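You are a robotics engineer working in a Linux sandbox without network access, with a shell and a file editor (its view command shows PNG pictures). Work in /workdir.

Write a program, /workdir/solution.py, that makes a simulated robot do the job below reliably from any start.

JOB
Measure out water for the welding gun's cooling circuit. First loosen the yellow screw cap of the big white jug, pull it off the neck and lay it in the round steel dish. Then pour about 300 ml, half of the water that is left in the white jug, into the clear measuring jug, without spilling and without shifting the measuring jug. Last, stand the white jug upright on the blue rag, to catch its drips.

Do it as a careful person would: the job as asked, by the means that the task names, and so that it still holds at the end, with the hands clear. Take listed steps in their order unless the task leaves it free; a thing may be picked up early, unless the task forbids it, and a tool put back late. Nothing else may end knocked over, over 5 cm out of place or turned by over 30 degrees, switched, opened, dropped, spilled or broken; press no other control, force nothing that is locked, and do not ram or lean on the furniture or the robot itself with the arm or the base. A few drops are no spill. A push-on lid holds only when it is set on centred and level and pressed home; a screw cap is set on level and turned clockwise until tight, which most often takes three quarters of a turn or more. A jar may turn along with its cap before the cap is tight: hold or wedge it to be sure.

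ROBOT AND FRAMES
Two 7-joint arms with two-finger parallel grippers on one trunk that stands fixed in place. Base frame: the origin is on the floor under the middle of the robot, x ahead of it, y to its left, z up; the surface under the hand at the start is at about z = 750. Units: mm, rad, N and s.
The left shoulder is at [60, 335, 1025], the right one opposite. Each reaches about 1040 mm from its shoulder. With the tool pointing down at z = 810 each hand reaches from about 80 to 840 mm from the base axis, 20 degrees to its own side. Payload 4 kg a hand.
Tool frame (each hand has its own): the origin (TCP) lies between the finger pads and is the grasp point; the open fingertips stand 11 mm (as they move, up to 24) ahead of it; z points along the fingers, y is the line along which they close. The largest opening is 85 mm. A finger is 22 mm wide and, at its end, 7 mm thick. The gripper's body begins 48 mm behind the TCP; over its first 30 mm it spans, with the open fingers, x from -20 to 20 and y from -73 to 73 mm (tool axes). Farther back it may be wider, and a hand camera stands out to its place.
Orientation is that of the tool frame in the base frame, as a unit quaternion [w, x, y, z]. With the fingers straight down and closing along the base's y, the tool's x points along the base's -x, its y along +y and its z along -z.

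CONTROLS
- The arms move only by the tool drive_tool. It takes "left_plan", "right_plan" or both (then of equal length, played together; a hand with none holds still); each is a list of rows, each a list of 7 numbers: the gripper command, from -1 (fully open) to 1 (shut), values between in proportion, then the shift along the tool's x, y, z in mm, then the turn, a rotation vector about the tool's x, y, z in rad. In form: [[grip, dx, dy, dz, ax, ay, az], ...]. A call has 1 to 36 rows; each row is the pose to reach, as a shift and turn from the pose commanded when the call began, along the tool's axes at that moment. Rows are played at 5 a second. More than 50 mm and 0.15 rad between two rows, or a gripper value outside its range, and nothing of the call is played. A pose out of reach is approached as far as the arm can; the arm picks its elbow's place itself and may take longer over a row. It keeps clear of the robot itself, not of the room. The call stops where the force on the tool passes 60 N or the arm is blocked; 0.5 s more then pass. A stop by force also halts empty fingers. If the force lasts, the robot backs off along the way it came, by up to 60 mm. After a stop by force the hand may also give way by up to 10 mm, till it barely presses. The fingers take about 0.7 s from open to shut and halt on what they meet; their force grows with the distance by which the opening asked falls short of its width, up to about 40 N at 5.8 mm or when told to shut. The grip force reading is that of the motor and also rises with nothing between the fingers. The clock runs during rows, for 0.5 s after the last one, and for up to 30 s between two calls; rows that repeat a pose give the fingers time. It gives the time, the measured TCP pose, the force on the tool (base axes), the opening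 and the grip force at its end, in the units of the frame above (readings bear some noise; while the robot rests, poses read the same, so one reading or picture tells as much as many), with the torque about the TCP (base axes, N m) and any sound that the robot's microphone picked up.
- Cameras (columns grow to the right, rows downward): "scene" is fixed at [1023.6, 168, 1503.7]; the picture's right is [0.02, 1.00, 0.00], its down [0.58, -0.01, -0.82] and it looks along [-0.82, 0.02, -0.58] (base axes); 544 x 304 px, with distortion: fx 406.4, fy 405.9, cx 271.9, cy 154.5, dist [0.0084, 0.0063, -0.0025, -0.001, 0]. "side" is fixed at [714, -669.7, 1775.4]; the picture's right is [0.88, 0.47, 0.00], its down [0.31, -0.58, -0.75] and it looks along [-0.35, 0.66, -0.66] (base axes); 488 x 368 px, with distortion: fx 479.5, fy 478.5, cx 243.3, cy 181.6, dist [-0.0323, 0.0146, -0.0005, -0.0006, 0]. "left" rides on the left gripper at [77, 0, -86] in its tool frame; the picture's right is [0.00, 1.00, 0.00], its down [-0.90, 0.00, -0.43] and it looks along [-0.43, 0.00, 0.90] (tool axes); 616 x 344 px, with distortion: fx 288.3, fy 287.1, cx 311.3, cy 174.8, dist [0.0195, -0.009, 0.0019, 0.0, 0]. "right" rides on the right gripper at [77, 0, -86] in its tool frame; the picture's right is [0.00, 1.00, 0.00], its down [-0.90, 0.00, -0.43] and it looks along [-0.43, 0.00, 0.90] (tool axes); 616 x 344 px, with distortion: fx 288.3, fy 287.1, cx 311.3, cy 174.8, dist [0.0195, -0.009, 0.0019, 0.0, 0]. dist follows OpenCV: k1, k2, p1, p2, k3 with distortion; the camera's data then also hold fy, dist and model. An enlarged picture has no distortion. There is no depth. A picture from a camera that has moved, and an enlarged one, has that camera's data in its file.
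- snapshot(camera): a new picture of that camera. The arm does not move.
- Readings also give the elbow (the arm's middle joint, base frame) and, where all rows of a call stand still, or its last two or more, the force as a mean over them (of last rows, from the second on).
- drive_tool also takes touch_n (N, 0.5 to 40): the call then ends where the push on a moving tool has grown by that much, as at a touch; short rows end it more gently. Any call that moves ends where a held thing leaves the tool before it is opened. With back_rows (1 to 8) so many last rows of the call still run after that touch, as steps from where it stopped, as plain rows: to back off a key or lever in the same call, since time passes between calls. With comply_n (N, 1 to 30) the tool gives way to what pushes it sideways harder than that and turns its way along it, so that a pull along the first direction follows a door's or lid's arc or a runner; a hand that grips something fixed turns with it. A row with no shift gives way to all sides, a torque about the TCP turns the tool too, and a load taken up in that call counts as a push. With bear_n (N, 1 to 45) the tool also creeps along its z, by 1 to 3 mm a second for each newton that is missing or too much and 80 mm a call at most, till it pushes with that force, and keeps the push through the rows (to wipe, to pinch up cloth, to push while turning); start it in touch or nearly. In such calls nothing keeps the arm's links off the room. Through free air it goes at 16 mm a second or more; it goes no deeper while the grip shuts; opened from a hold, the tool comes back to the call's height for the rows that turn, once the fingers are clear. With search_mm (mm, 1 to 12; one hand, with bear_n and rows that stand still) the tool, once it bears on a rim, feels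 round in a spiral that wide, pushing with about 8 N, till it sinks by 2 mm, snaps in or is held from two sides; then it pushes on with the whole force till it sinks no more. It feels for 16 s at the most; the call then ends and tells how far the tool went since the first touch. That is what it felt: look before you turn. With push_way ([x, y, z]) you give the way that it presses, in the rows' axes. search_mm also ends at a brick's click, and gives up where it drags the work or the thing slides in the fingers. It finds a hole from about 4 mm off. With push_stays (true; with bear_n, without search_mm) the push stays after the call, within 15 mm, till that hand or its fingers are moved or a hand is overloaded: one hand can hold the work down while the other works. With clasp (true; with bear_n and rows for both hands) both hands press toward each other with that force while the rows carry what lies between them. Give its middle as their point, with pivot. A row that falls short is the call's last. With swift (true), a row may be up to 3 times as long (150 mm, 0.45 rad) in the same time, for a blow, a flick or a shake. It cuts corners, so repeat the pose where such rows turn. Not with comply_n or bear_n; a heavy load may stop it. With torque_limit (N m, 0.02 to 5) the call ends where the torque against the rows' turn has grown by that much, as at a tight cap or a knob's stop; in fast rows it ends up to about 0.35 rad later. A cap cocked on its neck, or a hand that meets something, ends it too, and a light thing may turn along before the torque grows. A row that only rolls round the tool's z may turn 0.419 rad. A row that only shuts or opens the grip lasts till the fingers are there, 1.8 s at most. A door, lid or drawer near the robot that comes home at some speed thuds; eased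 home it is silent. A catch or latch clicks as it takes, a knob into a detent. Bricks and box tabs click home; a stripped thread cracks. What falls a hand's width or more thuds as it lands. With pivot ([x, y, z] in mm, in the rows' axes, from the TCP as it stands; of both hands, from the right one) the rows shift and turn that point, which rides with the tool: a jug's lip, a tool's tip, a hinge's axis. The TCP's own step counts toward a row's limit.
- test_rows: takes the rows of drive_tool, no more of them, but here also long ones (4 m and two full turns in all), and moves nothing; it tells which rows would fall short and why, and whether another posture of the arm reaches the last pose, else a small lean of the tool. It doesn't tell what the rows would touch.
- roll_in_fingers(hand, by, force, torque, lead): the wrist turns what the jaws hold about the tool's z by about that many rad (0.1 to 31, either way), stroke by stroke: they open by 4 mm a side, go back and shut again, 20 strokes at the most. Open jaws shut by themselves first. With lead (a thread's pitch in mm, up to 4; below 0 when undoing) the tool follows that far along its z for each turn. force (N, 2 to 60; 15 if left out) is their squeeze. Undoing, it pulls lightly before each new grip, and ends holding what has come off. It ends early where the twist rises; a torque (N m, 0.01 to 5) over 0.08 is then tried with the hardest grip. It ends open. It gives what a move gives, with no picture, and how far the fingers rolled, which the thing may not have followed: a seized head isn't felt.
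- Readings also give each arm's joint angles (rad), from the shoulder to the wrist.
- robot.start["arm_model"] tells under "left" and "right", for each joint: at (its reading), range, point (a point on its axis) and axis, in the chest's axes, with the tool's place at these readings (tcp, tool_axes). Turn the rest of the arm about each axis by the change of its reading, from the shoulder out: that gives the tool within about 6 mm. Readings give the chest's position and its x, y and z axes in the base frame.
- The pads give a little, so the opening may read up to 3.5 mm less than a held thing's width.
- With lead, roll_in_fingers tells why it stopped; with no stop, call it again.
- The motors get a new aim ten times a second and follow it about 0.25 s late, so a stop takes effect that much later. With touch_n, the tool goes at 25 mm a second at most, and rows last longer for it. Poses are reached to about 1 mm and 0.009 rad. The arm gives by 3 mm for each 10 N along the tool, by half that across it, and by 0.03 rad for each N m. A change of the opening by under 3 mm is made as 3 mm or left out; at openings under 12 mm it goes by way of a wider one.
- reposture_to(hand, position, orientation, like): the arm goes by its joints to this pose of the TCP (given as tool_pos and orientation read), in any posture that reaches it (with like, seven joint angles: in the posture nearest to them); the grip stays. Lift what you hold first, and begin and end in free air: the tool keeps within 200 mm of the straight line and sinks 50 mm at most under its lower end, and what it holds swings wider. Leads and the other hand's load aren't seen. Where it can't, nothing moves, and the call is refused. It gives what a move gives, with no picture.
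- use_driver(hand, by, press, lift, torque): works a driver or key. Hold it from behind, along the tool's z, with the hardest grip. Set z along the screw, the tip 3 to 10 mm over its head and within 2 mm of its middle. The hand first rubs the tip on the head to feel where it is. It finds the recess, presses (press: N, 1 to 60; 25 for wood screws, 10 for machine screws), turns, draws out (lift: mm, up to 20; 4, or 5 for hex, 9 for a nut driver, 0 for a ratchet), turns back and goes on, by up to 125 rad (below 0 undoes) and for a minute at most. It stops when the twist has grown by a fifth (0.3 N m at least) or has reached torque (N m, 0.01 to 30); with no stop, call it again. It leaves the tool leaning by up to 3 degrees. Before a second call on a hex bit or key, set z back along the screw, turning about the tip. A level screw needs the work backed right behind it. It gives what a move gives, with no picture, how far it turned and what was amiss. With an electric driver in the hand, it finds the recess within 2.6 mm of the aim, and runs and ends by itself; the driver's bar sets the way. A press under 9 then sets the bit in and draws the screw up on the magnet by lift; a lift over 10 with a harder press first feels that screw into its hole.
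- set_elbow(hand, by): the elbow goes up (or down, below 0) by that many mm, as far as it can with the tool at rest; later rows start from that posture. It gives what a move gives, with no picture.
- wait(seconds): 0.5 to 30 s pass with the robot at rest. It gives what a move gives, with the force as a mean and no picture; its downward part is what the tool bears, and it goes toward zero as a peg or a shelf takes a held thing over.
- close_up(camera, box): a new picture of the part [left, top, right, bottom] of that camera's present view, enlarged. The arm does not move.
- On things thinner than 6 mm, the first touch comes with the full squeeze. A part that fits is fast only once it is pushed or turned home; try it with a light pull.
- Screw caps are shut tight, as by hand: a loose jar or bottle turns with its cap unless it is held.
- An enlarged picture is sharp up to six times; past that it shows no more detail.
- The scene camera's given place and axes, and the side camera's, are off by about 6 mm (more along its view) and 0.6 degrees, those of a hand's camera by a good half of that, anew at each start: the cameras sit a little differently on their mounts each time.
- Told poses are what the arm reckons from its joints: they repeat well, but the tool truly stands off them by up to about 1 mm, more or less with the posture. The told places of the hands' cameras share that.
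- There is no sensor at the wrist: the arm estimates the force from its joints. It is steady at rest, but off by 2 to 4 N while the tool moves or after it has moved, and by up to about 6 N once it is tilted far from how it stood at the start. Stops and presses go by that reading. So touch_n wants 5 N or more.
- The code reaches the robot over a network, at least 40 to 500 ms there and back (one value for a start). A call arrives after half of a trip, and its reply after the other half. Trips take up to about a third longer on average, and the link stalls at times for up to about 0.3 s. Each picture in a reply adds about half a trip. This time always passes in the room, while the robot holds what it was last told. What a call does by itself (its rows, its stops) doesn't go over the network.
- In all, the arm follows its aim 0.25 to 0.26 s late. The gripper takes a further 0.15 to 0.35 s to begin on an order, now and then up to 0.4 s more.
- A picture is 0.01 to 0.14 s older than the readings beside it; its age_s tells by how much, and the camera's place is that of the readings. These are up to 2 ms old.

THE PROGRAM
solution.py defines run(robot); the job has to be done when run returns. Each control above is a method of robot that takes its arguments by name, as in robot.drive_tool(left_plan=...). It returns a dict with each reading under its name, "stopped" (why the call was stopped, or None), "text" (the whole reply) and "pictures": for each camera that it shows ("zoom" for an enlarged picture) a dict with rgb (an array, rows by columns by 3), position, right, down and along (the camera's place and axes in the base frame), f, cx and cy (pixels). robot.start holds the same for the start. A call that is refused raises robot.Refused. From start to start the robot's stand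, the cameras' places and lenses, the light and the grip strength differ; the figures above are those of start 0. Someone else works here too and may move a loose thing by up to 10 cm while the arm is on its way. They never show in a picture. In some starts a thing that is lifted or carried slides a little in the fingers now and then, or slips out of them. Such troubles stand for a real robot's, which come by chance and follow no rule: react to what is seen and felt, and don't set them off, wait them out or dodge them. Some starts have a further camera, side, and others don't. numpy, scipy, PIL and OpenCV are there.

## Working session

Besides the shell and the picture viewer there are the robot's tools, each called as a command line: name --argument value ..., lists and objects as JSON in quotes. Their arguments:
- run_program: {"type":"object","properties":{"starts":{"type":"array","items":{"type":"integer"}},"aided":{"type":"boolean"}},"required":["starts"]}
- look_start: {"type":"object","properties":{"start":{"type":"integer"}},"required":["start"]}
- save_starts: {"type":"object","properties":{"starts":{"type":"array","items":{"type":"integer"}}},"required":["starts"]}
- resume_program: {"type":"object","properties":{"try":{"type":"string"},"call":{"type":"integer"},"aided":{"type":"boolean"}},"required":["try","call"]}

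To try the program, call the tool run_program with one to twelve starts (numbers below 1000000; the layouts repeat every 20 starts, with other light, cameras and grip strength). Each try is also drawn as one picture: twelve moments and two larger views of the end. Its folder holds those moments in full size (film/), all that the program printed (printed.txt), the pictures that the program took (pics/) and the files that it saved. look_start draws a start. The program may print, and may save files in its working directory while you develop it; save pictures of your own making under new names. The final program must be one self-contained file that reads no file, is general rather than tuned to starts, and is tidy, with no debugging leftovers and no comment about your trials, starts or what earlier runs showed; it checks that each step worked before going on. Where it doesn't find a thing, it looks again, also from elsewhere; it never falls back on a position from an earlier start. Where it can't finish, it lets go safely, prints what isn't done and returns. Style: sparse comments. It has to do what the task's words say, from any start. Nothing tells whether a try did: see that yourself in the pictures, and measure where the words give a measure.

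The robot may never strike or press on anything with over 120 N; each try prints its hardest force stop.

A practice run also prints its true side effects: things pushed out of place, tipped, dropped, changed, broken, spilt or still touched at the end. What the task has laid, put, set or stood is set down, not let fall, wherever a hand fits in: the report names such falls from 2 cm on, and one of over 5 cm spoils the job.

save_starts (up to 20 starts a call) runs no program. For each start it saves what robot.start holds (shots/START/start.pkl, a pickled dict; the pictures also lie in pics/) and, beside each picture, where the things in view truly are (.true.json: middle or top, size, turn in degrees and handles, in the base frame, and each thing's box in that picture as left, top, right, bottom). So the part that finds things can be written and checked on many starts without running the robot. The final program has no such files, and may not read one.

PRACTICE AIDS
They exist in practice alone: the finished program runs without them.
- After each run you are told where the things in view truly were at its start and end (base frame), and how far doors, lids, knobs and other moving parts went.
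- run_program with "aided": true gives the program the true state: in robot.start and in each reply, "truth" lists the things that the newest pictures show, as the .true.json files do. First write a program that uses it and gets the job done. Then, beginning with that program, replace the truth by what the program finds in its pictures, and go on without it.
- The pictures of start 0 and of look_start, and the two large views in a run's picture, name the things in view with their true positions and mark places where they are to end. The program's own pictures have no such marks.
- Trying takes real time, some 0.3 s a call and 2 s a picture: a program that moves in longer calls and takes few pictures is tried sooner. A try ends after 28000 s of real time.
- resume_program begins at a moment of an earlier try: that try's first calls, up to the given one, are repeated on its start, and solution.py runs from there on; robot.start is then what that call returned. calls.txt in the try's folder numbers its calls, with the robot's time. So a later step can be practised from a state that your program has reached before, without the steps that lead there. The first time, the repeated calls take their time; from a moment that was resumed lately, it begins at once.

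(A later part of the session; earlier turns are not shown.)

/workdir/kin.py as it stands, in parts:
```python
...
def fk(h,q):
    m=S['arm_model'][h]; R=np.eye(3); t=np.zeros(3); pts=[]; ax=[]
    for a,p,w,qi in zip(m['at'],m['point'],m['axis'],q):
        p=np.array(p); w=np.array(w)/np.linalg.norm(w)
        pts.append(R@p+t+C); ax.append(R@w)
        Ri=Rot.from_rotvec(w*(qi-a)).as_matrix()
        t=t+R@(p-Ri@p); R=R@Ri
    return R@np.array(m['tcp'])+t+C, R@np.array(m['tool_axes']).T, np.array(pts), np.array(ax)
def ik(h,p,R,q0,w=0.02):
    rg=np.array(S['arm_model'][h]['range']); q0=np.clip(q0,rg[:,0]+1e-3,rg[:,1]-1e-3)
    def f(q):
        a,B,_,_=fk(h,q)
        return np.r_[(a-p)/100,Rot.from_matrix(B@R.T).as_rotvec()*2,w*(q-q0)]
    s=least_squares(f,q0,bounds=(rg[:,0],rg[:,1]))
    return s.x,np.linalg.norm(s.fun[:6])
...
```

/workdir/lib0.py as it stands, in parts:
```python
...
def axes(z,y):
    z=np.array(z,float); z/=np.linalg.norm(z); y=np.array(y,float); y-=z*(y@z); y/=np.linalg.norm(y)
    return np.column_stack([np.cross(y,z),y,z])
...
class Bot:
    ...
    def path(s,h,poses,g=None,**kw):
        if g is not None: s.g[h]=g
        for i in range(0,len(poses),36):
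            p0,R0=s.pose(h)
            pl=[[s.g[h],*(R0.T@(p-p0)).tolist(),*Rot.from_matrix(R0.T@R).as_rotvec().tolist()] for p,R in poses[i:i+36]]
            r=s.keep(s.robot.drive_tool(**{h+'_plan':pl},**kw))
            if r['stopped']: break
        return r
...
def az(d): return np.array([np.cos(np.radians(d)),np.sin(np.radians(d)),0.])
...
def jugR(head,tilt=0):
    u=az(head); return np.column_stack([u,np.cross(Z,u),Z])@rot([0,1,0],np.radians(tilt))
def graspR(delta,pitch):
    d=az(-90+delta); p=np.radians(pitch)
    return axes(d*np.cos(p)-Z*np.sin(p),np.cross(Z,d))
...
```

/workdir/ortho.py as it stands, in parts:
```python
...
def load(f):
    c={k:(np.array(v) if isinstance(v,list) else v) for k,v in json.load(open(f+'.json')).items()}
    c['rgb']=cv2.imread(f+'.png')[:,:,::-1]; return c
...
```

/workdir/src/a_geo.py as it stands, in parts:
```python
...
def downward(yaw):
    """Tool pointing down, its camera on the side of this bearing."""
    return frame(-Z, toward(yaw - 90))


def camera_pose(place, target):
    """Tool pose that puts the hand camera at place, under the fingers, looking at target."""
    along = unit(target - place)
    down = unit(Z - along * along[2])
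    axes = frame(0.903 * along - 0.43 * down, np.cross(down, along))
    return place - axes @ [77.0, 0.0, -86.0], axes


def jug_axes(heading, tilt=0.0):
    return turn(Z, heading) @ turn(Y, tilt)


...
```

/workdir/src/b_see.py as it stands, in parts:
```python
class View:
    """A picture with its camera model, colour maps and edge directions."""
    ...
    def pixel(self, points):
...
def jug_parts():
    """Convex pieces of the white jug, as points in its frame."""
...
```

View /workdir/v/a.png

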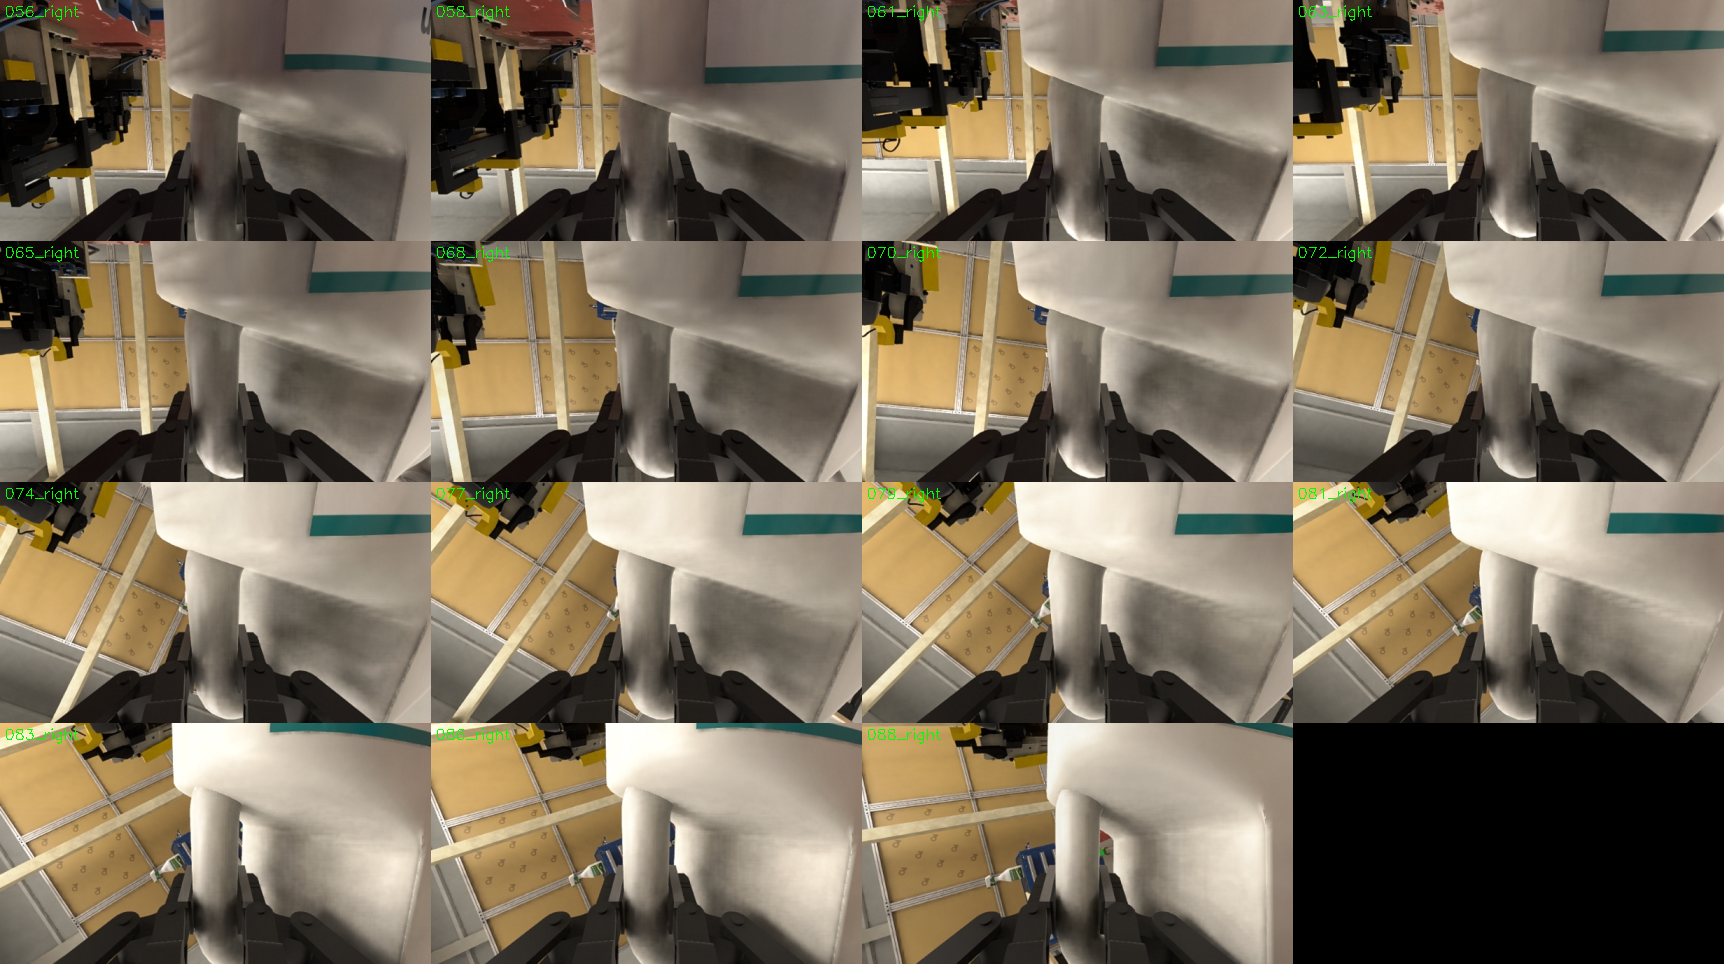

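```bash
cd /workdir; cat > k3.py <<'E'
from kin import *
np.set_printoptions(precision=2,suppress=True,linewidth=170)
def tau(h,q,m=0.75,off=np.zeros(3)):
    p,R,pts,ax=fk(h,np.array(q)); sh,el,wr=pts[1],pts[3],pts[5]
    parts=[(1.16,sh+.24*(el-sh)),(1.16,sh+.78*(el-sh)),(.93,el+.25*(wr-el)),(.68,el+.86*(wr-el)),(.68,wr+.15*(p-wr)),(.5,wr+.45*(p-wr)),(1.1,wr+.72*(p-wr)),(m,p+off)]
    return sum(np.cross(c-sh,[0,0,-9.81*k])/1000 for k,c in parts)@ax[1]
if __name__=='__main__':
    o=lambda l,H=160:az(H)*l
    print('ok',tau('right',[0.663,0.969,-0.103,0.468,-1.082,1.021,-1.911],off=o(75)),tau('right',[0.661,0.937,-0.188,0.815,-1.216,0.843,-1.581],off=o(75)))
    print('bad',tau('right',[0.642,1.037,-0.124,0.469,-1.098,1.011,-1.843],off=o(75)),tau('right',[0.703,0.939,-0.091,0.784,-1.086,0.808,-1.466],off=o(45)))
    print('006',tau('right',[1.62,0.92,0.595,1.15,-2.131,-0.792,0.25],off=o(-45,125)))
    def at(head,th,lip,pitch=15):
        T=jugR(head,th); return np.array(lip)+T@np.array([-89,0,-90.]),T@graspR(25,pitch)
    for M in ([380,380],[430,430],[430,510],[500,490]):
      for head in(160,145,130,115):
        q=np.array([0.55,0.8,-0.2,1.2,-1.3,0.85,-1.3]); out=[]
        for th in (45,60,75,90,105,120):
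            t=np.radians(th); z=930+max(66*np.sin(t)+268*np.cos(t),66*np.sin(t)+73*np.cos(t),15)
            q,e=ik('right',*at(head,th,[*M,z]),q); out.append(abs(tau('right',q,off=o(-45,head))) if e<.02 else -1)
        print(M,head,np.array(out),q,fk('right',q)[2][5].round())
    # centre of mass
    u,w,h=np.meshgrid(np.arange(-85,85,2),np.arange(-58,59,2),np.arange(0,268,2),indexing='ij')
    t=np.interp(h,[0,188,200,210,220,230,240,268],[1,1,.97,.85,.6,.3,0,0]); a=21+t*64-2; b=21+t*38-2; rc=21+t*2-2
    ins=(np.hypot(np.maximum(abs(u)-(a-rc),0),np.maximum(abs(w)-(b-rc),0))<rc)&(h>3)&~((u<-24)&(h>120)); u,h=u[ins],h[ins]
    for V in(600,300):
      for th in(0,20,35,45,60,75,85,95,105,115):
        t=np.radians(th); i=np.argsort(-u*np.sin(t)+h*np.cos(t))[:V*1000//8]
        c=(np.array([u[i].mean(),h[i].mean()])*V+np.array([5,120])*150)/(V+150)
        print(V,th,c.round(),[round((V+150)*9.81e-6*((c[0]+70)*np.cos(t)+(c[1]-g)*np.sin(t)),2) for g in(140,160,180)])
E
python3 k3.py
```

```text
ok 34.20830936162035 33.55730472471778
bad 35.03500031170317 34.287874670680786
006 29.179823704310028
[380, 380] 160 [29.91 29.5  29.11 28.89 27.98 27.46] [ 1.59  0.73  0.48  1.6  -0.85 -0.47 -0.58] [ 194.  159. 1142.]
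[380, 380] 145 [27.2  26.33 25.11 24.36 23.97 24.54] [ 2.04  1.2   1.44  1.44 -0.49  0.2  -1.65] [ 144.  215. 1142.]
[380, 380] 130 [21.69 21.29 22.03 23.43 25.03 26.85] [ 2.    1.34  1.6   1.15 -0.33  0.68 -2.02] [ 109.  282. 1142.]
[380, 380] 115 [19.32 21.05 23.11 25.38 28.   30.83] [ 1.84  1.42  1.74  0.69 -0.36  1.23 -2.18] [  93.  355. 1142.]
[430, 430] 160 [33.91 33.36 32.76 32.28 31.06 29.85] [ 1.63  0.92  0.78  1.35 -0.72 -0.21 -0.88] [ 244.  209. 1142.]
[430, 430] 145 [30.98 30.44 29.69 28.99 28.56 28.85] [ 1.85  1.23  1.39  1.17 -0.38  0.29 -1.77] [ 194.  265. 1142.]
[430, 430] 130 [26.94 26.72 27.15 28.11 29.58 31.36] [ 1.79  1.35  1.52  0.82 -0.25  0.79 -2.1 ] [ 159.  332. 1142.]
[430, 430] 115 [24.35 25.8  27.67 29.88 32.85 -1.  ] [ 1.49  1.4   1.74  0.03 -0.41  1.49 -2.31] [ 142.  392. 1140.]
[430, 510] 160 [-1.   37.15 36.38 35.63 34.58 33.58] [ 1.66  1.16  1.09  0.97 -0.46  0.12 -1.45] [ 244.  289. 1142.]
[430, 510] 145 [34.63 34.38 34.06 33.81 34.06 34.72] [ 1.67  1.3   1.33  0.68 -0.17  0.58 -2.03] [ 194.  345. 1142.]
[430, 510] 130 [31.59 32.04 32.85 34.08 36.44 -1.  ] [ 1.46  1.4   1.63  0.03 -0.36  1.19 -2.24] [ 161.  390. 1137.]
[430, 510] 115 [30.17 31.92 34.29 -1.   -1.   -1.  ] [ 1.5   1.43  2.2   0.03 -0.87  1.32 -2.33] [ 143.  394. 1127.]
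[500, 490] 160 [-1.   -1.   37.76 36.38 35.31 34.51] [ 1.52  1.16  1.04  0.94 -1.19  0.09 -0.66] [ 314.  269. 1142.]
[500, 490] 145 [36.29 36.01 35.58 35.1  34.93 35.13] [ 1.57  1.29  1.28  0.69 -0.19  0.48 -1.95] [ 264.  325. 1142.]
[500, 490] 130 [33.33 33.56 34.02 34.82 36.62 -1.  ] [ 1.37  1.4   1.53  0.03 -0.28  1.11 -2.21] [ 230.  376. 1138.]
[500, 490] 115 [31.35 32.8  34.81 -1.   -1.   -1.  ] [ 1.4   1.42  2.16  0.03 -0.84  1.25 -2.3 ] [ 209.  383. 1127.]
600 0 [ 1. 39.] [np.float64(0.52), np.float64(0.52), np.float64(0.52)]
600 20 [21. 43.] [np.float64(0.38), np.float64(0.33), np.float64(0.28)]
600 35 [33. 49.] [np.float64(0.24), np.float64(0.15), np.float64(0.07)]
600 45 [38. 53.] [np.float64(0.11), np.float64(0.01), np.float64(-0.1)]
600 60 [45. 62.] [np.float64(-0.07), np.float64(-0.2), np.float64(-0.33)]
600 75 [52. 79.] [np.float64(-0.2), np.float64(-0.34), np.float64(-0.48)]
600 85 [55. 99.] [np.float64(-0.22), np.float64(-0.37), np.float64(-0.52)]
600 95 [ 55. 121.] [np.float64(-0.22), np.float64(-0.37), np.float64(-0.52)]
600 105 [ 51. 145.] [np.float64(-0.2), np.float64(-0.34), np.float64(-0.48)]
600 115 [ 44. 163.] [np.float64(-0.2), np.float64(-0.34), np.float64(-0.47)]
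300 0 [ 2. 47.] [np.float64(0.32), np.float64(0.32), np.float64(0.32)]
300 20 [29. 52.] [np.float64(0.28), np.float64(0.25), np.float64(0.22)]
300 35 [36. 56.] [np.float64(0.17), np.float64(0.12), np.float64(0.07)]
300 45 [39. 58.] [np.float64(0.08), np.float64(0.02), np.float64(-0.04)]
300 60 [43. 63.] [np.float64(-0.04), np.float64(-0.12), np.float64(-0.2)]
300 75 [47. 73.] [np.float64(-0.15), np.float64(-0.23), np.float64(-0.32)]
300 85 [51. 94.] [np.float64(-0.16), np.float64(-0.24), np.float64(-0.33)]
300 95 [ 51. 127.] [np.float64(-0.11), np.float64(-0.19), np.float64(-0.28)]
300 105 [ 47. 151.] [np.float64(-0.08), np.float64(-0.17), np.float64(-0.26)]
300 115 [ 43. 162.] [np.float64(-0.12), np.float64(-0.2), np.float64(-0.28)]
```

```bash
cd /workdir; cat > k4.py <<'E'
from k3 import *
def gL(delta=25,pitch=15):
    d=az(90-delta); p=np.radians(pitch); return axes(d*np.cos(p)-Z*np.sin(p),np.cross(Z,d))
def at(head,th,lip):
    T=jugR(head,th); return np.array(lip)+T@np.array([-89,0,-95.]),T@gL()
qL=np.array([0.1,1.0,0.12,1.46,0.95,1.59,0.62]); qR=np.array([-0.13,1.01,-0.12,1.46,-0.95,1.59,-0.62])
for J in([450,100],[450,150],[400,100],[490,0],[490,250],[320,50],[320,200]):
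  for H in(175,185):
    T=jugR(H); G=np.array([*J,750])+T@[-70,0,171]
    for h,R,q0 in(('left',T@gL(),qL),('right',T@graspR(25,15),qR)):
        d=R[:,2]*[1,1,0]
        q,e=ik(h,G,R,q0); q2,e2=ik(h,G-110*d+[0,0,30],R,q); print(J,H,h,q,round(e,3),'stage',q2[[3,5]],round(e2,3),round(tau(h,q),1))
print()
for M in ([380,380],[430,430],[430,510],[500,490],[300,300],[300,450]):
  for head in(180,200,220):
    q=qL.copy(); out=[]; q6=[]
    for th in (30,45,60,75,90,105,125):
        t=np.radians(th); z=935+max(66*np.sin(t)+268*np.cos(t),66*np.sin(t)+73*np.cos(t),15)
        q,e=ik('left',*at(head,th,[*M,z]),q); out.append(abs(tau('left',q)) if e<.02 else -1); q6.append(q[5])
    print(M,head,np.array(out).round(),np.array(q6),q,fk('left',q)[2][[3,5]].round().ravel())
print()
for G in([413,-92],[363,-142],[363,-242],[463,-142],[300,-142]):
  for head in(180,210):
    T=jugR(head); q,e=ik('left',np.array([*G,753])+T@[-70,0,171],T@gL(),qL); print(G,head,q,round(e,3),round(tau('left',q),1))
q0=np.array([0.8,0.3,0,1.5,0,1.4,1.0])
for M in ([380,380],[430,430],[430,510],[500,490],[300,300],[300,450]):
  for a in(225,245,270):
    M3=np.array([*M,750.]); p,R=camera_pose(M3+300*az(a)+[0,0,250],M3+[0,0,130],Z)
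    q,e=ik('right',p,R,q0); print(M,a,p.round(),q,round(e,3),round(tau('right',q,0),1),fk('right',q)[2][[3,5]].round().ravel())
E
python3 k4.py; python3 - <<'E'
import json
for n in range(20):
    print(n,[t['centre'][:2] for t in json.load(open(f'/workdir/shots/{n}/pics/000_left.true.json'))['things'] if 'deion' in t['name']],end=' ')
E
```

```text
[450, 100] 175 left [-0.19  1.14 -0.32  1.19 -0.78  1.63 -0.81] 0.0 stage [0.84 1.92] 0.0 26.5
[450, 100] 175 right [ 0.14  1.07 -0.21  1.33 -1.18  1.32 -0.79] 0.0 stage [1.24 1.52] 0.0 27.7
[450, 100] 185 left [-0.25  1.06 -0.27  1.4  -0.9   1.5  -0.72] 0.0 stage [1.15 1.75] 0.0 25.1
[450, 100] 185 right [ 0.2   1.17 -0.2   1.06 -1.07  1.5  -0.92] 0.0 stage [0.87 1.71] 0.0 29.6
[450, 150] 175 left [-0.25  1.14 -0.27  1.17 -0.76  1.72 -0.77] 0.0 stage [0.76 2.02] 0.0 26.5
[450, 150] 175 right [ 0.21  1.1  -0.23  1.27 -1.21  1.27 -0.84] 0.0 stage [1.22 1.45] 0.0 28.8
[450, 150] 185 left [-0.31  1.06 -0.22  1.37 -0.86  1.6  -0.69] 0.0 stage [1.07 1.85] 0.0 25.2
[450, 150] 185 right [ 0.27  1.21 -0.21  0.98 -1.09  1.46 -0.99] 0.0 stage [0.81 1.66] 0.0 30.7
[400, 100] 175 left [-0.16  1.04 -0.22  1.42 -0.84  1.59 -0.66] 0.0 stage [1.13 1.85] 0.0 24.5
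[400, 100] 175 right [ 0.14  1.   -0.22  1.54 -1.23  1.26 -0.66] 0.0 stage [1.47 1.45] 0.0 25.6
[400, 100] 185 left [-0.22  0.97 -0.17  1.6  -0.96  1.49 -0.57] 0.0 stage [1.38 1.73] 0.0 23.1
[400, 100] 185 right [ 0.19  1.08 -0.22  1.3  -1.09  1.41 -0.8 ] 0.0 stage [1.15 1.62] 0.0 27.4
[490, 0] 175 left [-0.07  1.27 -0.51  0.95 -0.71  1.54 -1.04] 0.001 stage [0.59 1.84] 0.0 28.9
[490, 0] 175 right [-0.01  1.11 -0.16  1.22 -1.08  1.5  -0.81] 0.0 stage [1.03 1.72] 0.0 28.1
[490, 0] 185 left [-0.14  1.16 -0.45  1.22 -0.86  1.36 -0.91] 0.0 stage [1.03 1.59] 0.0 27.1
[490, 0] 185 right [ 0.06  1.21 -0.16  0.96 -1.    1.68 -0.92] 0.0 stage [0.6  1.93] 0.0 29.8
[490, 250] 175 left [-0.38  1.28 -0.34  0.83 -0.64  1.95 -0.88] 0.001 stage [0.48 2.04] 0.269 28.7
[490, 250] 175 right [ 0.37  1.26 -0.23  0.85 -1.19  1.25 -1.1 ] 0.0 stage [0.87 1.41] 0.0 33.0
[490, 250] 185 left [-0.45  1.19 -0.27  1.05 -0.74  1.8  -0.81] 0.0 stage [0.54 2.04] 0.005 27.5
[490, 250] 185 right [ 0.44  1.48 -0.21  0.3  -1.1   1.54 -1.37] 0.002 stage [0.03 1.75] 0.031 35.1
[320, 50] 175 left [-0.05  0.93 -0.16  1.74 -0.97  1.45 -0.49] 0.0 stage [1.52 1.69] 0.0 21.6
[320, 50] 175 right [ 0.07  0.9  -0.21  1.87 -1.26  1.24 -0.43] 0.0 stage [1.78 1.44] 0.0 21.3
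[320, 50] 185 left [-0.08  0.88 -0.09  1.91 -1.1   1.39 -0.36] 0.0 stage [1.74 1.61] 0.0 20.2
[320, 50] 185 right [ 0.12  0.96 -0.22  1.68 -1.1   1.33 -0.56] 0.0 stage [1.53 1.55] 0.0 23.0
[320, 200] 175 left [-0.21  0.94  0.07  1.69 -0.79  1.72 -0.33] 0.0 stage [1.37 1.98] 0.0 21.6
[320, 200] 175 right [ 0.33  0.97 -0.3   1.68 -1.44  1.06 -0.55] 0.0 stage [1.7  1.24] 0.0 25.0
[320, 200] 185 left [-0.26  0.9   0.13  1.82 -0.88  1.66 -0.26] 0.0 stage [1.54 1.9 ] 0.0 20.5
[320, 200] 185 right [ 0.36  1.04 -0.29  1.45 -1.23  1.19 -0.74] 0.0 stage [1.41 1.38] 0.0 26.8

[380, 380] 180 [24. 22. 20. 18. 15. 13. 12.] [2.04 1.91 1.73 1.54 1.33 1.22 1.09] [-1.74  0.9  -1.21  2.   -0.62  1.09  1.23] [  -4.  649. 1292.  269.  651. 1135.]
[380, 380] 200 [23. 21. 20. 18. 16. 14. 12.] [2.01 1.9  1.76 1.61 1.49 1.48 1.53] [-1.17  0.37 -0.04  2.31 -1.2   1.53  1.84] [ 115.  474. 1416.  183.  596. 1135.]
[380, 380] 220 [20. 19. 17. 16. 14. 12. -1.] [1.9  1.78 1.64 1.49 1.38 1.38 0.93] [-2.13  0.49 -1.16  2.53 -1.42  0.93  1.85] [ -50.  488. 1399.  125.  525. 1140.]
[430, 430] 180 [-1. -1. 25. 22. 20. 18. 17.] [2.04 2.04 1.83 1.57 1.33 1.19 1.06] [-1.61  1.59 -1.92  1.77  0.39  1.06  0.19] [  29.  750. 1022.  319.  701. 1135.]
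[430, 430] 200 [26. 25. 23. 20. 18. 15. 13.] [2.02 1.88 1.7  1.51 1.33 1.27 1.25] [-1.53  0.57 -0.63  2.09 -1.14  1.25  1.62] [  63.  552. 1382.  233.  646. 1135.]
[430, 430] 220 [23. 22. 21. 19. 17. 15. 12.] [1.85 1.73 1.58 1.42 1.29 1.28 1.37] [-1.18  0.33 -0.05  2.4  -1.53  1.37  1.87] [ 107.  457. 1423.  171.  566. 1135.]
[430, 510] 180 [-1. -1. -1. 26. 23. 21. 19.] [2.04 2.04 2.04 1.82 1.56 1.41 1.27] [-1.64  1.51 -1.8   1.52  0.23  1.27  0.4 ] [  16.  748. 1055.  319.  781. 1135.]
[430, 510] 200 [-1. 28. 25. 23. 20. 18. 16.] [2.04 2.01 1.73 1.46 1.21 1.04 0.89] [-1.83  1.58 -1.91  1.84  0.48  0.89  0.09] [ -62.  733. 1026.  233.  727. 1135.]
[430, 510] 220 [26. 25. 23. 20. 18. 15. 13.] [1.92 1.78 1.6  1.41 1.23 1.18 1.2 ] [-1.64  0.5  -0.53  2.17 -1.35  1.2   1.71] [  41.  528. 1396.  171.  646. 1135.]
[500, 490] 180 [-1. -1. -1. 29. 26. 23. 21.] [2.04 2.04 2.04 1.91 1.56 1.38 1.2 ] [-1.49  1.49 -1.77  1.43  0.24  1.2   0.41] [  83.  749. 1064.  389.  761. 1135.]
[500, 490] 200 [-1. -1. 28. 25. 22. 20. 17.] [2.04 2.04 1.78 1.45 1.16 0.96 0.77] [-1.67  1.54 -1.86  1.79  0.51  0.77  0.08] [   4.  747. 1044.  303.  707. 1135.]
[500, 490] 220 [28. 26. 24. 21. 18. 15. 12.] [1.83 1.67 1.45 1.21 0.96 0.79 0.67] [-1.76  0.76 -1.1   2.12 -1.38  0.67  1.67] [  -2.  609. 1334.  241.  626. 1135.]
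[300, 300] 180 [19. 18. 16. 15. 13. 11. 10.] [2.04 1.95 1.83 1.71 1.6  1.62 1.65] [-1.05  0.34  0.04  2.37 -0.94  1.65  1.95] [ 125.  456. 1421.  189.  571. 1135.]
[300, 300] 200 [17. 16. 15. 13. 11.  9. -1.] [2.   1.89 1.77 1.64 1.54 1.57 1.06] [-2.25  0.54 -1.26  2.53 -0.98  1.06  1.65] [ -82.  489. 1388.  111.  527. 1143.]
[300, 300] 220 [14. 13. 11.  9.  8. -1. -1.] [1.89 1.76 1.61 1.45 1.36 1.58 1.92] [-3.05 -0.27 -1.22  2.53 -0.85  1.92  1.92] [ 177.  309. 1429.   71.  492. 1195.]
[300, 450] 180 [22. 21. 19. 17. 16. 15. 14.] [2.04 1.92 1.75 1.56 1.37 1.27 1.2 ] [-1.97  1.5  -1.83  1.91  0.14  1.2   0.4 ] [-116.  711. 1060.  189.  721. 1135.]
[300, 450] 200 [21. 20. 18. 16. 14. 12. 11.] [2.04 1.94 1.8  1.66 1.52 1.51 1.49] [-1.87  0.51 -0.56  2.15 -0.87  1.49  1.69] [  -6.  523. 1393.  103.  666. 1135.]
[300, 450] 220 [20. 19. 17. 16. 14. 12. 10.] [2.04 1.94 1.81 1.68 1.58 1.59 1.64] [-1.48  0.32  0.21  2.42 -1.05  1.64  1.96] [  66.  464. 1424.   41.  586. 1135.]

[413, -92] 180 [ 0.01  1.1  -0.49  1.37 -0.94  1.21 -0.85] 0.0 25.8
[413, -92] 210 [ 0.09  0.85 -0.19  2.03 -1.77  1.1  -0.25] 0.001 22.0
[363, -142] 180 [ 0.09  1.07 -0.52  1.5  -1.04  1.07 -0.78] 0.0 24.7
[363, -142] 210 [ 0.29  0.83 -0.14  2.13 -1.99  1.14 -0.13] 0.001 21.7
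[363, -242] 180 [ 0.22  1.17 -0.65  1.31 -0.96  0.93 -0.95] 0.0 27.2
[363, -242] 210 [ 0.46  0.87 -0.22  1.97 -2.17  0.98 -0.16] 0.001 24.5
[463, -142] 180 [ 0.08  1.24 -0.6   1.07 -0.8   1.22 -1.07] 0.0 28.9
[463, -142] 210 [ 0.07  0.94 -0.36  1.81 -1.72  0.92 -0.38] 0.001 24.3
[300, -142] 180 [ 0.14  0.99 -0.47  1.73 -1.21  1.02 -0.59] 0.001 22.5
[300, -142] 210 [ 0.43  0.8  -0.05  2.32 -2.12  1.27  0.  ] 0.001 20.2
[380, 380] 225 [249. 249. 989.] [ 1.3   0.46 -0.25  1.76  1.14  0.63  1.58] 0.001 18.5 [ 115. -153. 1402.  101.  101. 1217.]
[380, 380] 245 [302. 212. 989.] [ 0.83  0.39 -0.43  1.91  1.02  0.22  2.17] 0.001 16.3 [ 170. -218. 1415.  213.   22. 1217.]
[380, 380] 270 [380. 195. 989.] [ 0.05  0.95 -1.41  1.69  1.02  0.63  3.05] 0.001 16.9 [ 400. -324. 1273.  380.  -15. 1216.]
[430, 430] 225 [299. 299. 989.] [ 1.26  0.57 -0.2   1.56  1.01  0.6   1.79] 0.0 21.2 [ 135. -117. 1380.  151.  151. 1217.]
[430, 430] 245 [352. 262. 989.] [ 0.74  0.55 -0.54  1.69  0.92  0.32  2.37] 0.001 19.1 [ 223. -190. 1386.  263.   72. 1216.]
[430, 430] 270 [430. 245. 989.] [ 0.17  1.25 -1.68  1.43  1.33  0.98  3.05] 0.004 21.1 [ 454. -274. 1163.  430.   35. 1216.]
[430, 510] 225 [299. 379. 989.] [ 1.32  0.73 -0.16  1.24  0.86  0.71  1.97] 0.0 24.6 [ 134.  -59. 1338.  151.  231. 1217.]
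[430, 510] 245 [352. 342. 989.] [ 0.88  0.69 -0.5   1.43  0.84  0.44  2.46] 0.001 22.6 [ 232. -130. 1352.  263.  152. 1216.]
[430, 510] 270 [430. 325. 989.] [ 0.4   1.39 -1.86  1.2   1.57  1.16  3.05] 0.039 24.4 [ 445. -181. 1106.  424.  113. 1215.]
[500, 490] 225 [369. 359. 989.] [ 1.18  0.73 -0.2   1.26  0.84  0.63  2.09] 0.0 24.6 [ 172.  -75. 1340.  221.  211. 1217.]
[500, 490] 245 [422. 322. 989.] [ 0.7   0.74 -0.61  1.37  0.79  0.46  2.65] 0.001 23.0 [ 279. -153. 1338.  333.  132. 1216.]
[500, 490] 270 [500. 305. 989.] [ 0.33  1.4  -1.85  1.19  1.61  1.12  3.05] 0.256 24.7 [ 456. -209. 1102.  461.   87. 1207.]
[300, 300] 225 [169. 169. 989.] [ 1.37  0.32 -0.39  2.01  1.22  0.75  1.29] 0.001 14.6 [  92. -204. 1425.   21.   21. 1217.]
[300, 300] 245 [222. 132. 989.] [ 1.07  0.16 -0.27  2.21  1.35  0.17  1.68] 0.002 11.9 [  96. -276. 1440.  133.  -58. 1217.]
[300, 300] 270 [300. 115. 989.] [-0.15  0.77 -1.48  2.04  1.06  0.45  2.85] 0.001 11.4 [ 343. -384. 1331.  300.  -95. 1216.]
[300, 450] 225 [169. 319. 989.] [ 1.52  0.6  -0.21  1.51  1.04  0.8   1.59] 0.0 21.4 [  78.  -95. 1374.   21.  171. 1217.]
[300, 450] 245 [222. 282. 989.] [ 1.16  0.46 -0.33  1.77  1.08  0.37  1.95] 0.0 18.6 [ 139. -162. 1402.  133.   92. 1217.]
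[300, 450] 270 [300. 265. 989.] [ 0.37  0.77 -1.11  1.67  0.88  0.44  2.94] 0.001 17.4 [ 332. -236. 1332.  300.   55. 1216.]
0 [[450.0, 150.0]] 1 [[450.0, 100.0]] 2 [[400.0, 100.0]] 3 [[450.0, 150.0]] 4 [[450.0, 100.0]] 5 [[400.0, 100.0]] 6 [[450.0, 150.0]] 7 [[450.0, 100.0]] 8 [[400.0, 100.0]] 9 [[450.0, 150.0]] 10 [[450.0, 100.0]] 11 [[400.0, 100.0]] 12 [[450.0, 100.0]] 13 [[400.0, 100.0]] 14 [[450.0, 100.0]] 15 [[400.0, 100.0]] 16 [[450.0, 100.0]] 17 [[400.0, 100.0]] 18 [[450.0, 100.0]] 19 [[400.0, 100.0]] 
```

```bash
cd /workdir; cut -c1-200 runs/005_start1/printed.txt | sed -n 14,45p; python3 - <<'E'
import cv2,numpy as np
r=[]
for d,fs in(('008_start0',['022','041','043']),('008_start2',None)):
    import glob,os
    L=sorted(glob.glob(f'/workdir/runs/{d}/pics/*_left.png')); print([os.path.basename(f) for f in L])
    r.append(np.hstack([cv2.imread(L[i]) for i in(6,8,9)]))
cv2.imwrite('/workdir/v/a.png',np.vstack(r))
E
```

```text
     {'name': 'deionised water jug', 'centre': [450.0, 100.0, 884.0], 'yaw': -31.0, 'tilt': 0, 'foot_top_z': [750.0, 1018.0], 'handles': [[510.0, 65.0, 921.0]]}
     {'name': 'measuring jug', 'centre': [445.0, 380.0, 822.0], 'yaw': 0.0, 'tilt': 0, 'foot_top_z': [750.0, 895.0], 'handles': [[525.0, 380.0, 830.0]]}
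     {'name': 'lid', 'centre': [450.0, 100.0, 1010.0], 'yaw': -30.0, 'tilt': 0, 'foot_top_z': [999.0, 1021.0]}
 right t 34.9 [509.7, 65.5, 918.1] [0.45, -0.536, 0.582, 0.413] F [-2.3, 0.4, 0.6] T [0.43, -0.9, 0.06] w 24.1 33.2 q [0.065, 0.906, -0.234, 1.894, -1.705, 1.059, -0.33]
     {'name': 'deionised water jug', 'centre': [450.0, 100.0, 884.0], 'yaw': -30.0, 'tilt': 0, 'foot_top_z': [750.0, 1018.0], 'handles': [[510.0, 65.0, 921.0]]}
     {'name': 'measuring jug', 'centre': [445.0, 380.0, 822.0], 'yaw': 0.0, 'tilt': 0, 'foot_top_z': [750.0, 895.0], 'handles': [[525.0, 380.0, 830.0]]}
     {'name': 'lid', 'centre': [450.0, 100.0, 1010.0], 'yaw': -30.0, 'tilt': 0, 'foot_top_z': [999.0, 1022.0]}
  STOPPED it has come off its thread and is still held
0.0, 1.0, 0.0], [0.0, 0.0, 1.0]]
fingers rolled: -5.236
strokes: 2
stopped: it has come off its thread and is still held
 left t 48.8 [450.9, 99.8, 1021.5] [0.0, 0.002, 1.0, -0.002] F [0.2, 0.2, 0.3] T [-0.05, 0.0, 0.1] w 47.6 31.1 q [1.326, 0.724, 1.503, 1.513, -0.726, 1.571, -2.983]
 right t 48.8 [510.4, 65.1, 917.9] [0.449, -0.536, 0.583, 0.413] F [1.0, 2.1, 2.5] T [0.15, -0.86, 0.24] w 24.1 33.5 q [0.065, 0.906, -0.234, 1.892, -1.705, 1.058, -0.333]
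     {'name': 'deionised water jug', 'centre': [451.0, 99.0, 884.0], 'yaw': -30.0, 'tilt': 0, 'foot_top_z': [750.0, 1018.0], 'handles': [[511.0, 65.0, 921.0]]}
     {'name': 'measuring jug', 'centre': [445.0, 380.0, 822.0], 'yaw': 0.0, 'tilt': 0, 'foot_top_z': [750.0, 895.0], 'handles': [[525.0, 380.0, 830.0]]}
     {'name': 'lid', 'centre': [451.0, 100.0, 1019.0], 'yaw': -90.0, 'tilt': 0, 'foot_top_z': [1008.0, 1030.0]}
 left t 51.0 [450.6, 100.1, 1081.9] [-0.001, 0.002, 1.0, -0.002] F [-1.0, 0.2, -0.7] T [-0.08, -0.22, 0.02] w 47.6 31.4 q [1.307, 0.665, 1.524, 1.358, -0.675, 1.71, -3.046]
 left t 54.4 [418.6, 580.2, 1050.1] [-0.001, -0.002, 1.0, 0.001] F [0.5, 0.3, 0.0] T [-0.01, 0.1, 0.01] w 47.6 31.7 q [0.178, 0.527, 1.292, 1.496, -0.504, 1.497, -2.032]
  STOPPED stopped in row 6 (left hand): the force on the tool changed by as much as was asked; the commanded pose now lies on the row's line, as far along as the tool got
 left t 58.8 [420.6, 580.5, 785.5] [0.001, 0.002, 1.0, 0.0] F [-0.7, 0.2, 0.6] T [-0.05, -0.01, 0.04] w 47.6 32.2 q [-0.002, 0.867, 0.967, 1.897, -0.925, 0.904, -1.696]
 left t 66.5 [430.1, 560.8, 950.6] [0.295, 0.643, 0.641, -0.298] F [-0.7, 0.8, -1.9] T [-0.27, -0.15, 0.12] w 85.3 0.1 q [-0.668, 0.89, 0.48, 1.215, -0.731, 1.939, -0.387]
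 right t 68.8 [510.3, 65.1, 917.9] [0.448, -0.536, 0.584, 0.414] F [0.7, 1.6, 0.7] T [0.71, -0.55, 0.19] w 24.1 33.6 q [0.065, 0.906, -0.234, 1.892, -1.702, 1.058, -0.339]
 right t 72.3 [510.6, 64.9, 947.4] [0.45, -0.535, 0.583, 0.414] F [2.2, 0.1, -8.6] T [0.41, -0.96, 0.22] w 24.1 33.5 q [0.058, 0.841, -0.241, 1.895, -1.682, 1.054, -0.401]
     {'name': 'deionised water jug', 'centre': [450.0, 97.0, 911.0], 'yaw': -28.0, 'tilt': 2, 'foot_top_z': [774.0, 1049.0], 'handles': [[511.0, 65.0, 950.0]]}
     {'name': 'measuring jug', 'centre': [445.0, 380.0, 822.0], 'yaw': 0.0, 'tilt': 0, 'foot_top_z': [750.0, 895.0], 'handles': [[525.0, 380.0, 830.0]]}
     {'name': 'lid', 'centre': [421.0, 581.0, 775.0], 'yaw': -90.0, 'tilt': 0, 'foot_top_z': [764.0, 786.0]}
 right t 76.5 [510.5, 65.5, 1018.0] [0.449, -0.537, 0.583, 0.413] F [0.3, -1.6, -9.8] T [0.48, -0.95, -0.14] w 24.1 33.0 q [0.051, 0.684, -0.251, 1.873, -1.613, 1.042, -0.604]
     {'name': 'deionised water jug', 'centre': [450.0, 96.0, 982.0], 'yaw': -28.0, 'tilt': 3, 'foot_top_z': [843.0, 1120.0], 'handles': [[511.0, 65.0, 1020.0]]}
     {'name': 'measuring jug', 'centre': [445.0, 380.0, 822.0], 'yaw': 0.0, 'tilt': 0, 'foot_top_z': [750.0, 895.0], 'handles': [[525.0, 380.0, 830.0]]}
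     {'name': 'lid', 'centre': [421.0, 581.0, 775.0], 'yaw': -90.0, 'tilt': 0, 'foot_top_z': [764.0, 786.0]}
 right t 81.5 [490.6, 77.1, 1030.3] [0.525, -0.397, 0.689, 0.303] F [2.8, 0.3, -7.5] T [-0.07, -0.65, 0.13] w 24.1 34.0 q [0.302, 0.487, -0.241, 2.248, -2.517, 0.89, -0.152]
['000_left.png', '007_left.png', '011_left.png', '013_left.png', '016_left.png', '019_left.png', '022_left.png', '024_left.png', '041_left.png', '043_left.png', '049_left.png', '053_left.png', '061_left.png', '063_left.png', '065_left.png', '074_left.png', '079_left.png', '082_left.png', '088_left.png']
['000_left.png', '007_left.png', '011_left.png', '013_left.png', '016_left.png', '020_left.png', '022_left.png', '025_left.png', '042_left.png', '044_left.png', '050_left.png', '054_left.png', '063_left.png', '066_left.png', '068_left.png', '077_left.png', '082_left.png', '085_left.png', '091_left.png']
```

View /workdir/v/a.png

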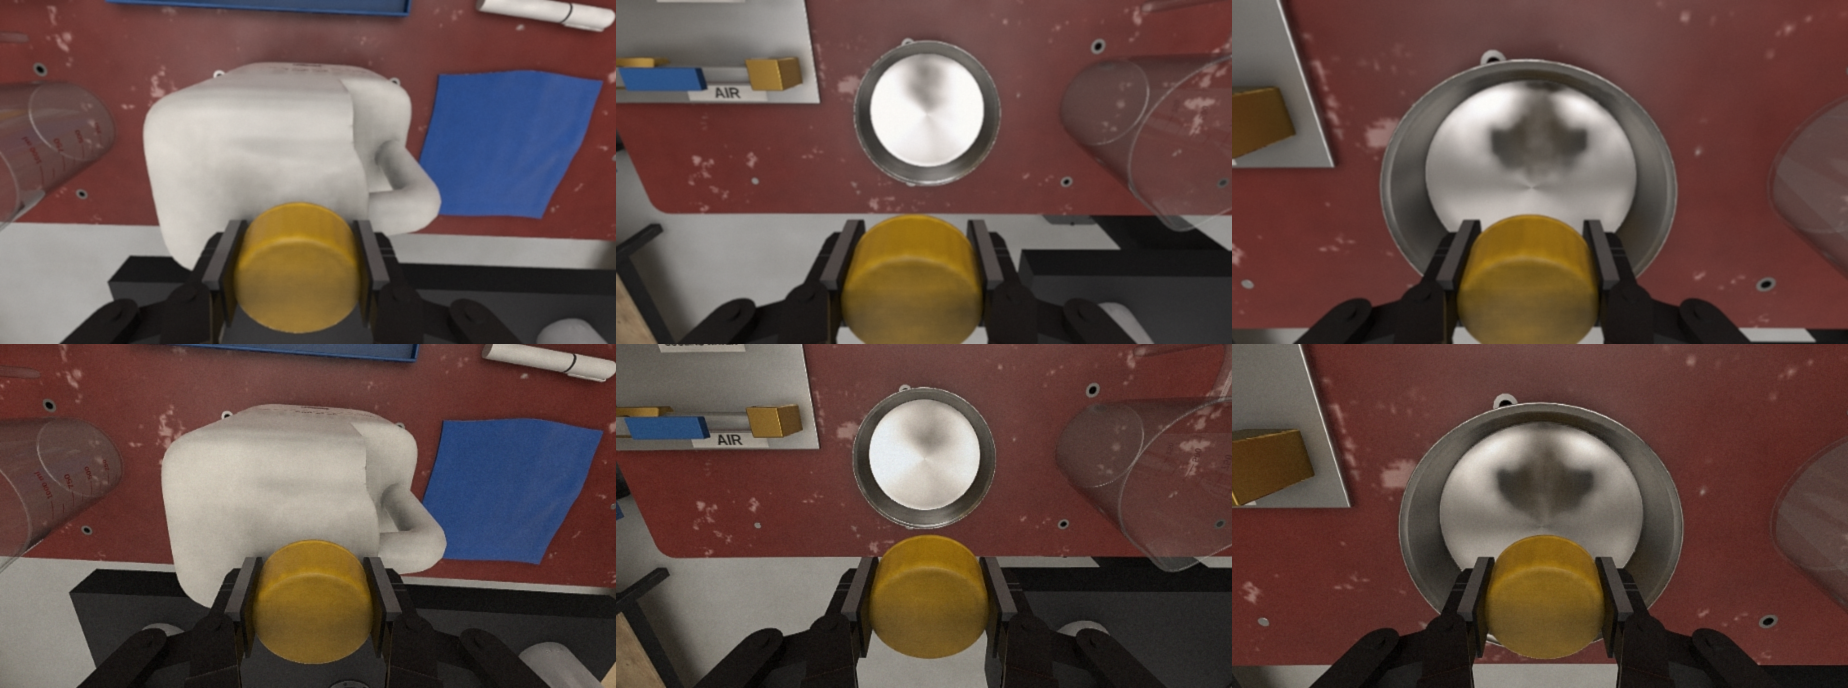

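```bash
cd /workdir; cat > ov.py <<'E'
import json,sys,glob
exec(open('src/a_geo.py').read()+open('src/b_see.py').read())
def load(f,err=(0,0,0)):
    c=json.load(open(f+'.json')); c['rgb']=cv2.imread(f+'.png')[:,:,::-1]
    A=np.array([c['right'],c['down'],c['along']])
    # err is in world axes for downward(0)
    A0=np.array([[0,1,0],[-.903,0,-.43],[-.43,0,.903]])@downward(0).T
    v=View(c,A0@np.array(err,float)); v.rgb=c['rgb']; return v
def over(v,base,axes,sc=2):
    im=cv2.resize(v.rgb[:,:,::-1],None,fx=sc,fy=sc,interpolation=cv2.INTER_CUBIC)
    for p in jug_parts():
        h=cv2.convexHull(((v.pixel(base+p@axes.T)+.5)*sc).astype(np.int32)); cv2.polylines(im,[h],True,(0,255,0),1)
    return im
if __name__=='__main__':
    d='runs/008_start2/pics/'; e=(4.7,.6,0); J=np.array([400,100,750.])
    ims=[over(load(d+n,e),J,jug_axes(h),1.5) for n,h in(('007_left',90),('011_left',90),('013_left',90),('025_left',146))]
    ims+=[over(load(d+'091_left',e),np.array([361,-138,754.]),jug_axes(195),1.5),over(load('runs/011_start2/pics/056_right'),np.array([402,96,750.]),jug_axes(149),1.5)]
    cv2.imwrite('v/a.png',np.vstack([np.hstack(ims[i:i+2]) for i in(0,2,4)]))
E
python3 ov.py
```

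```text
(no output)
```

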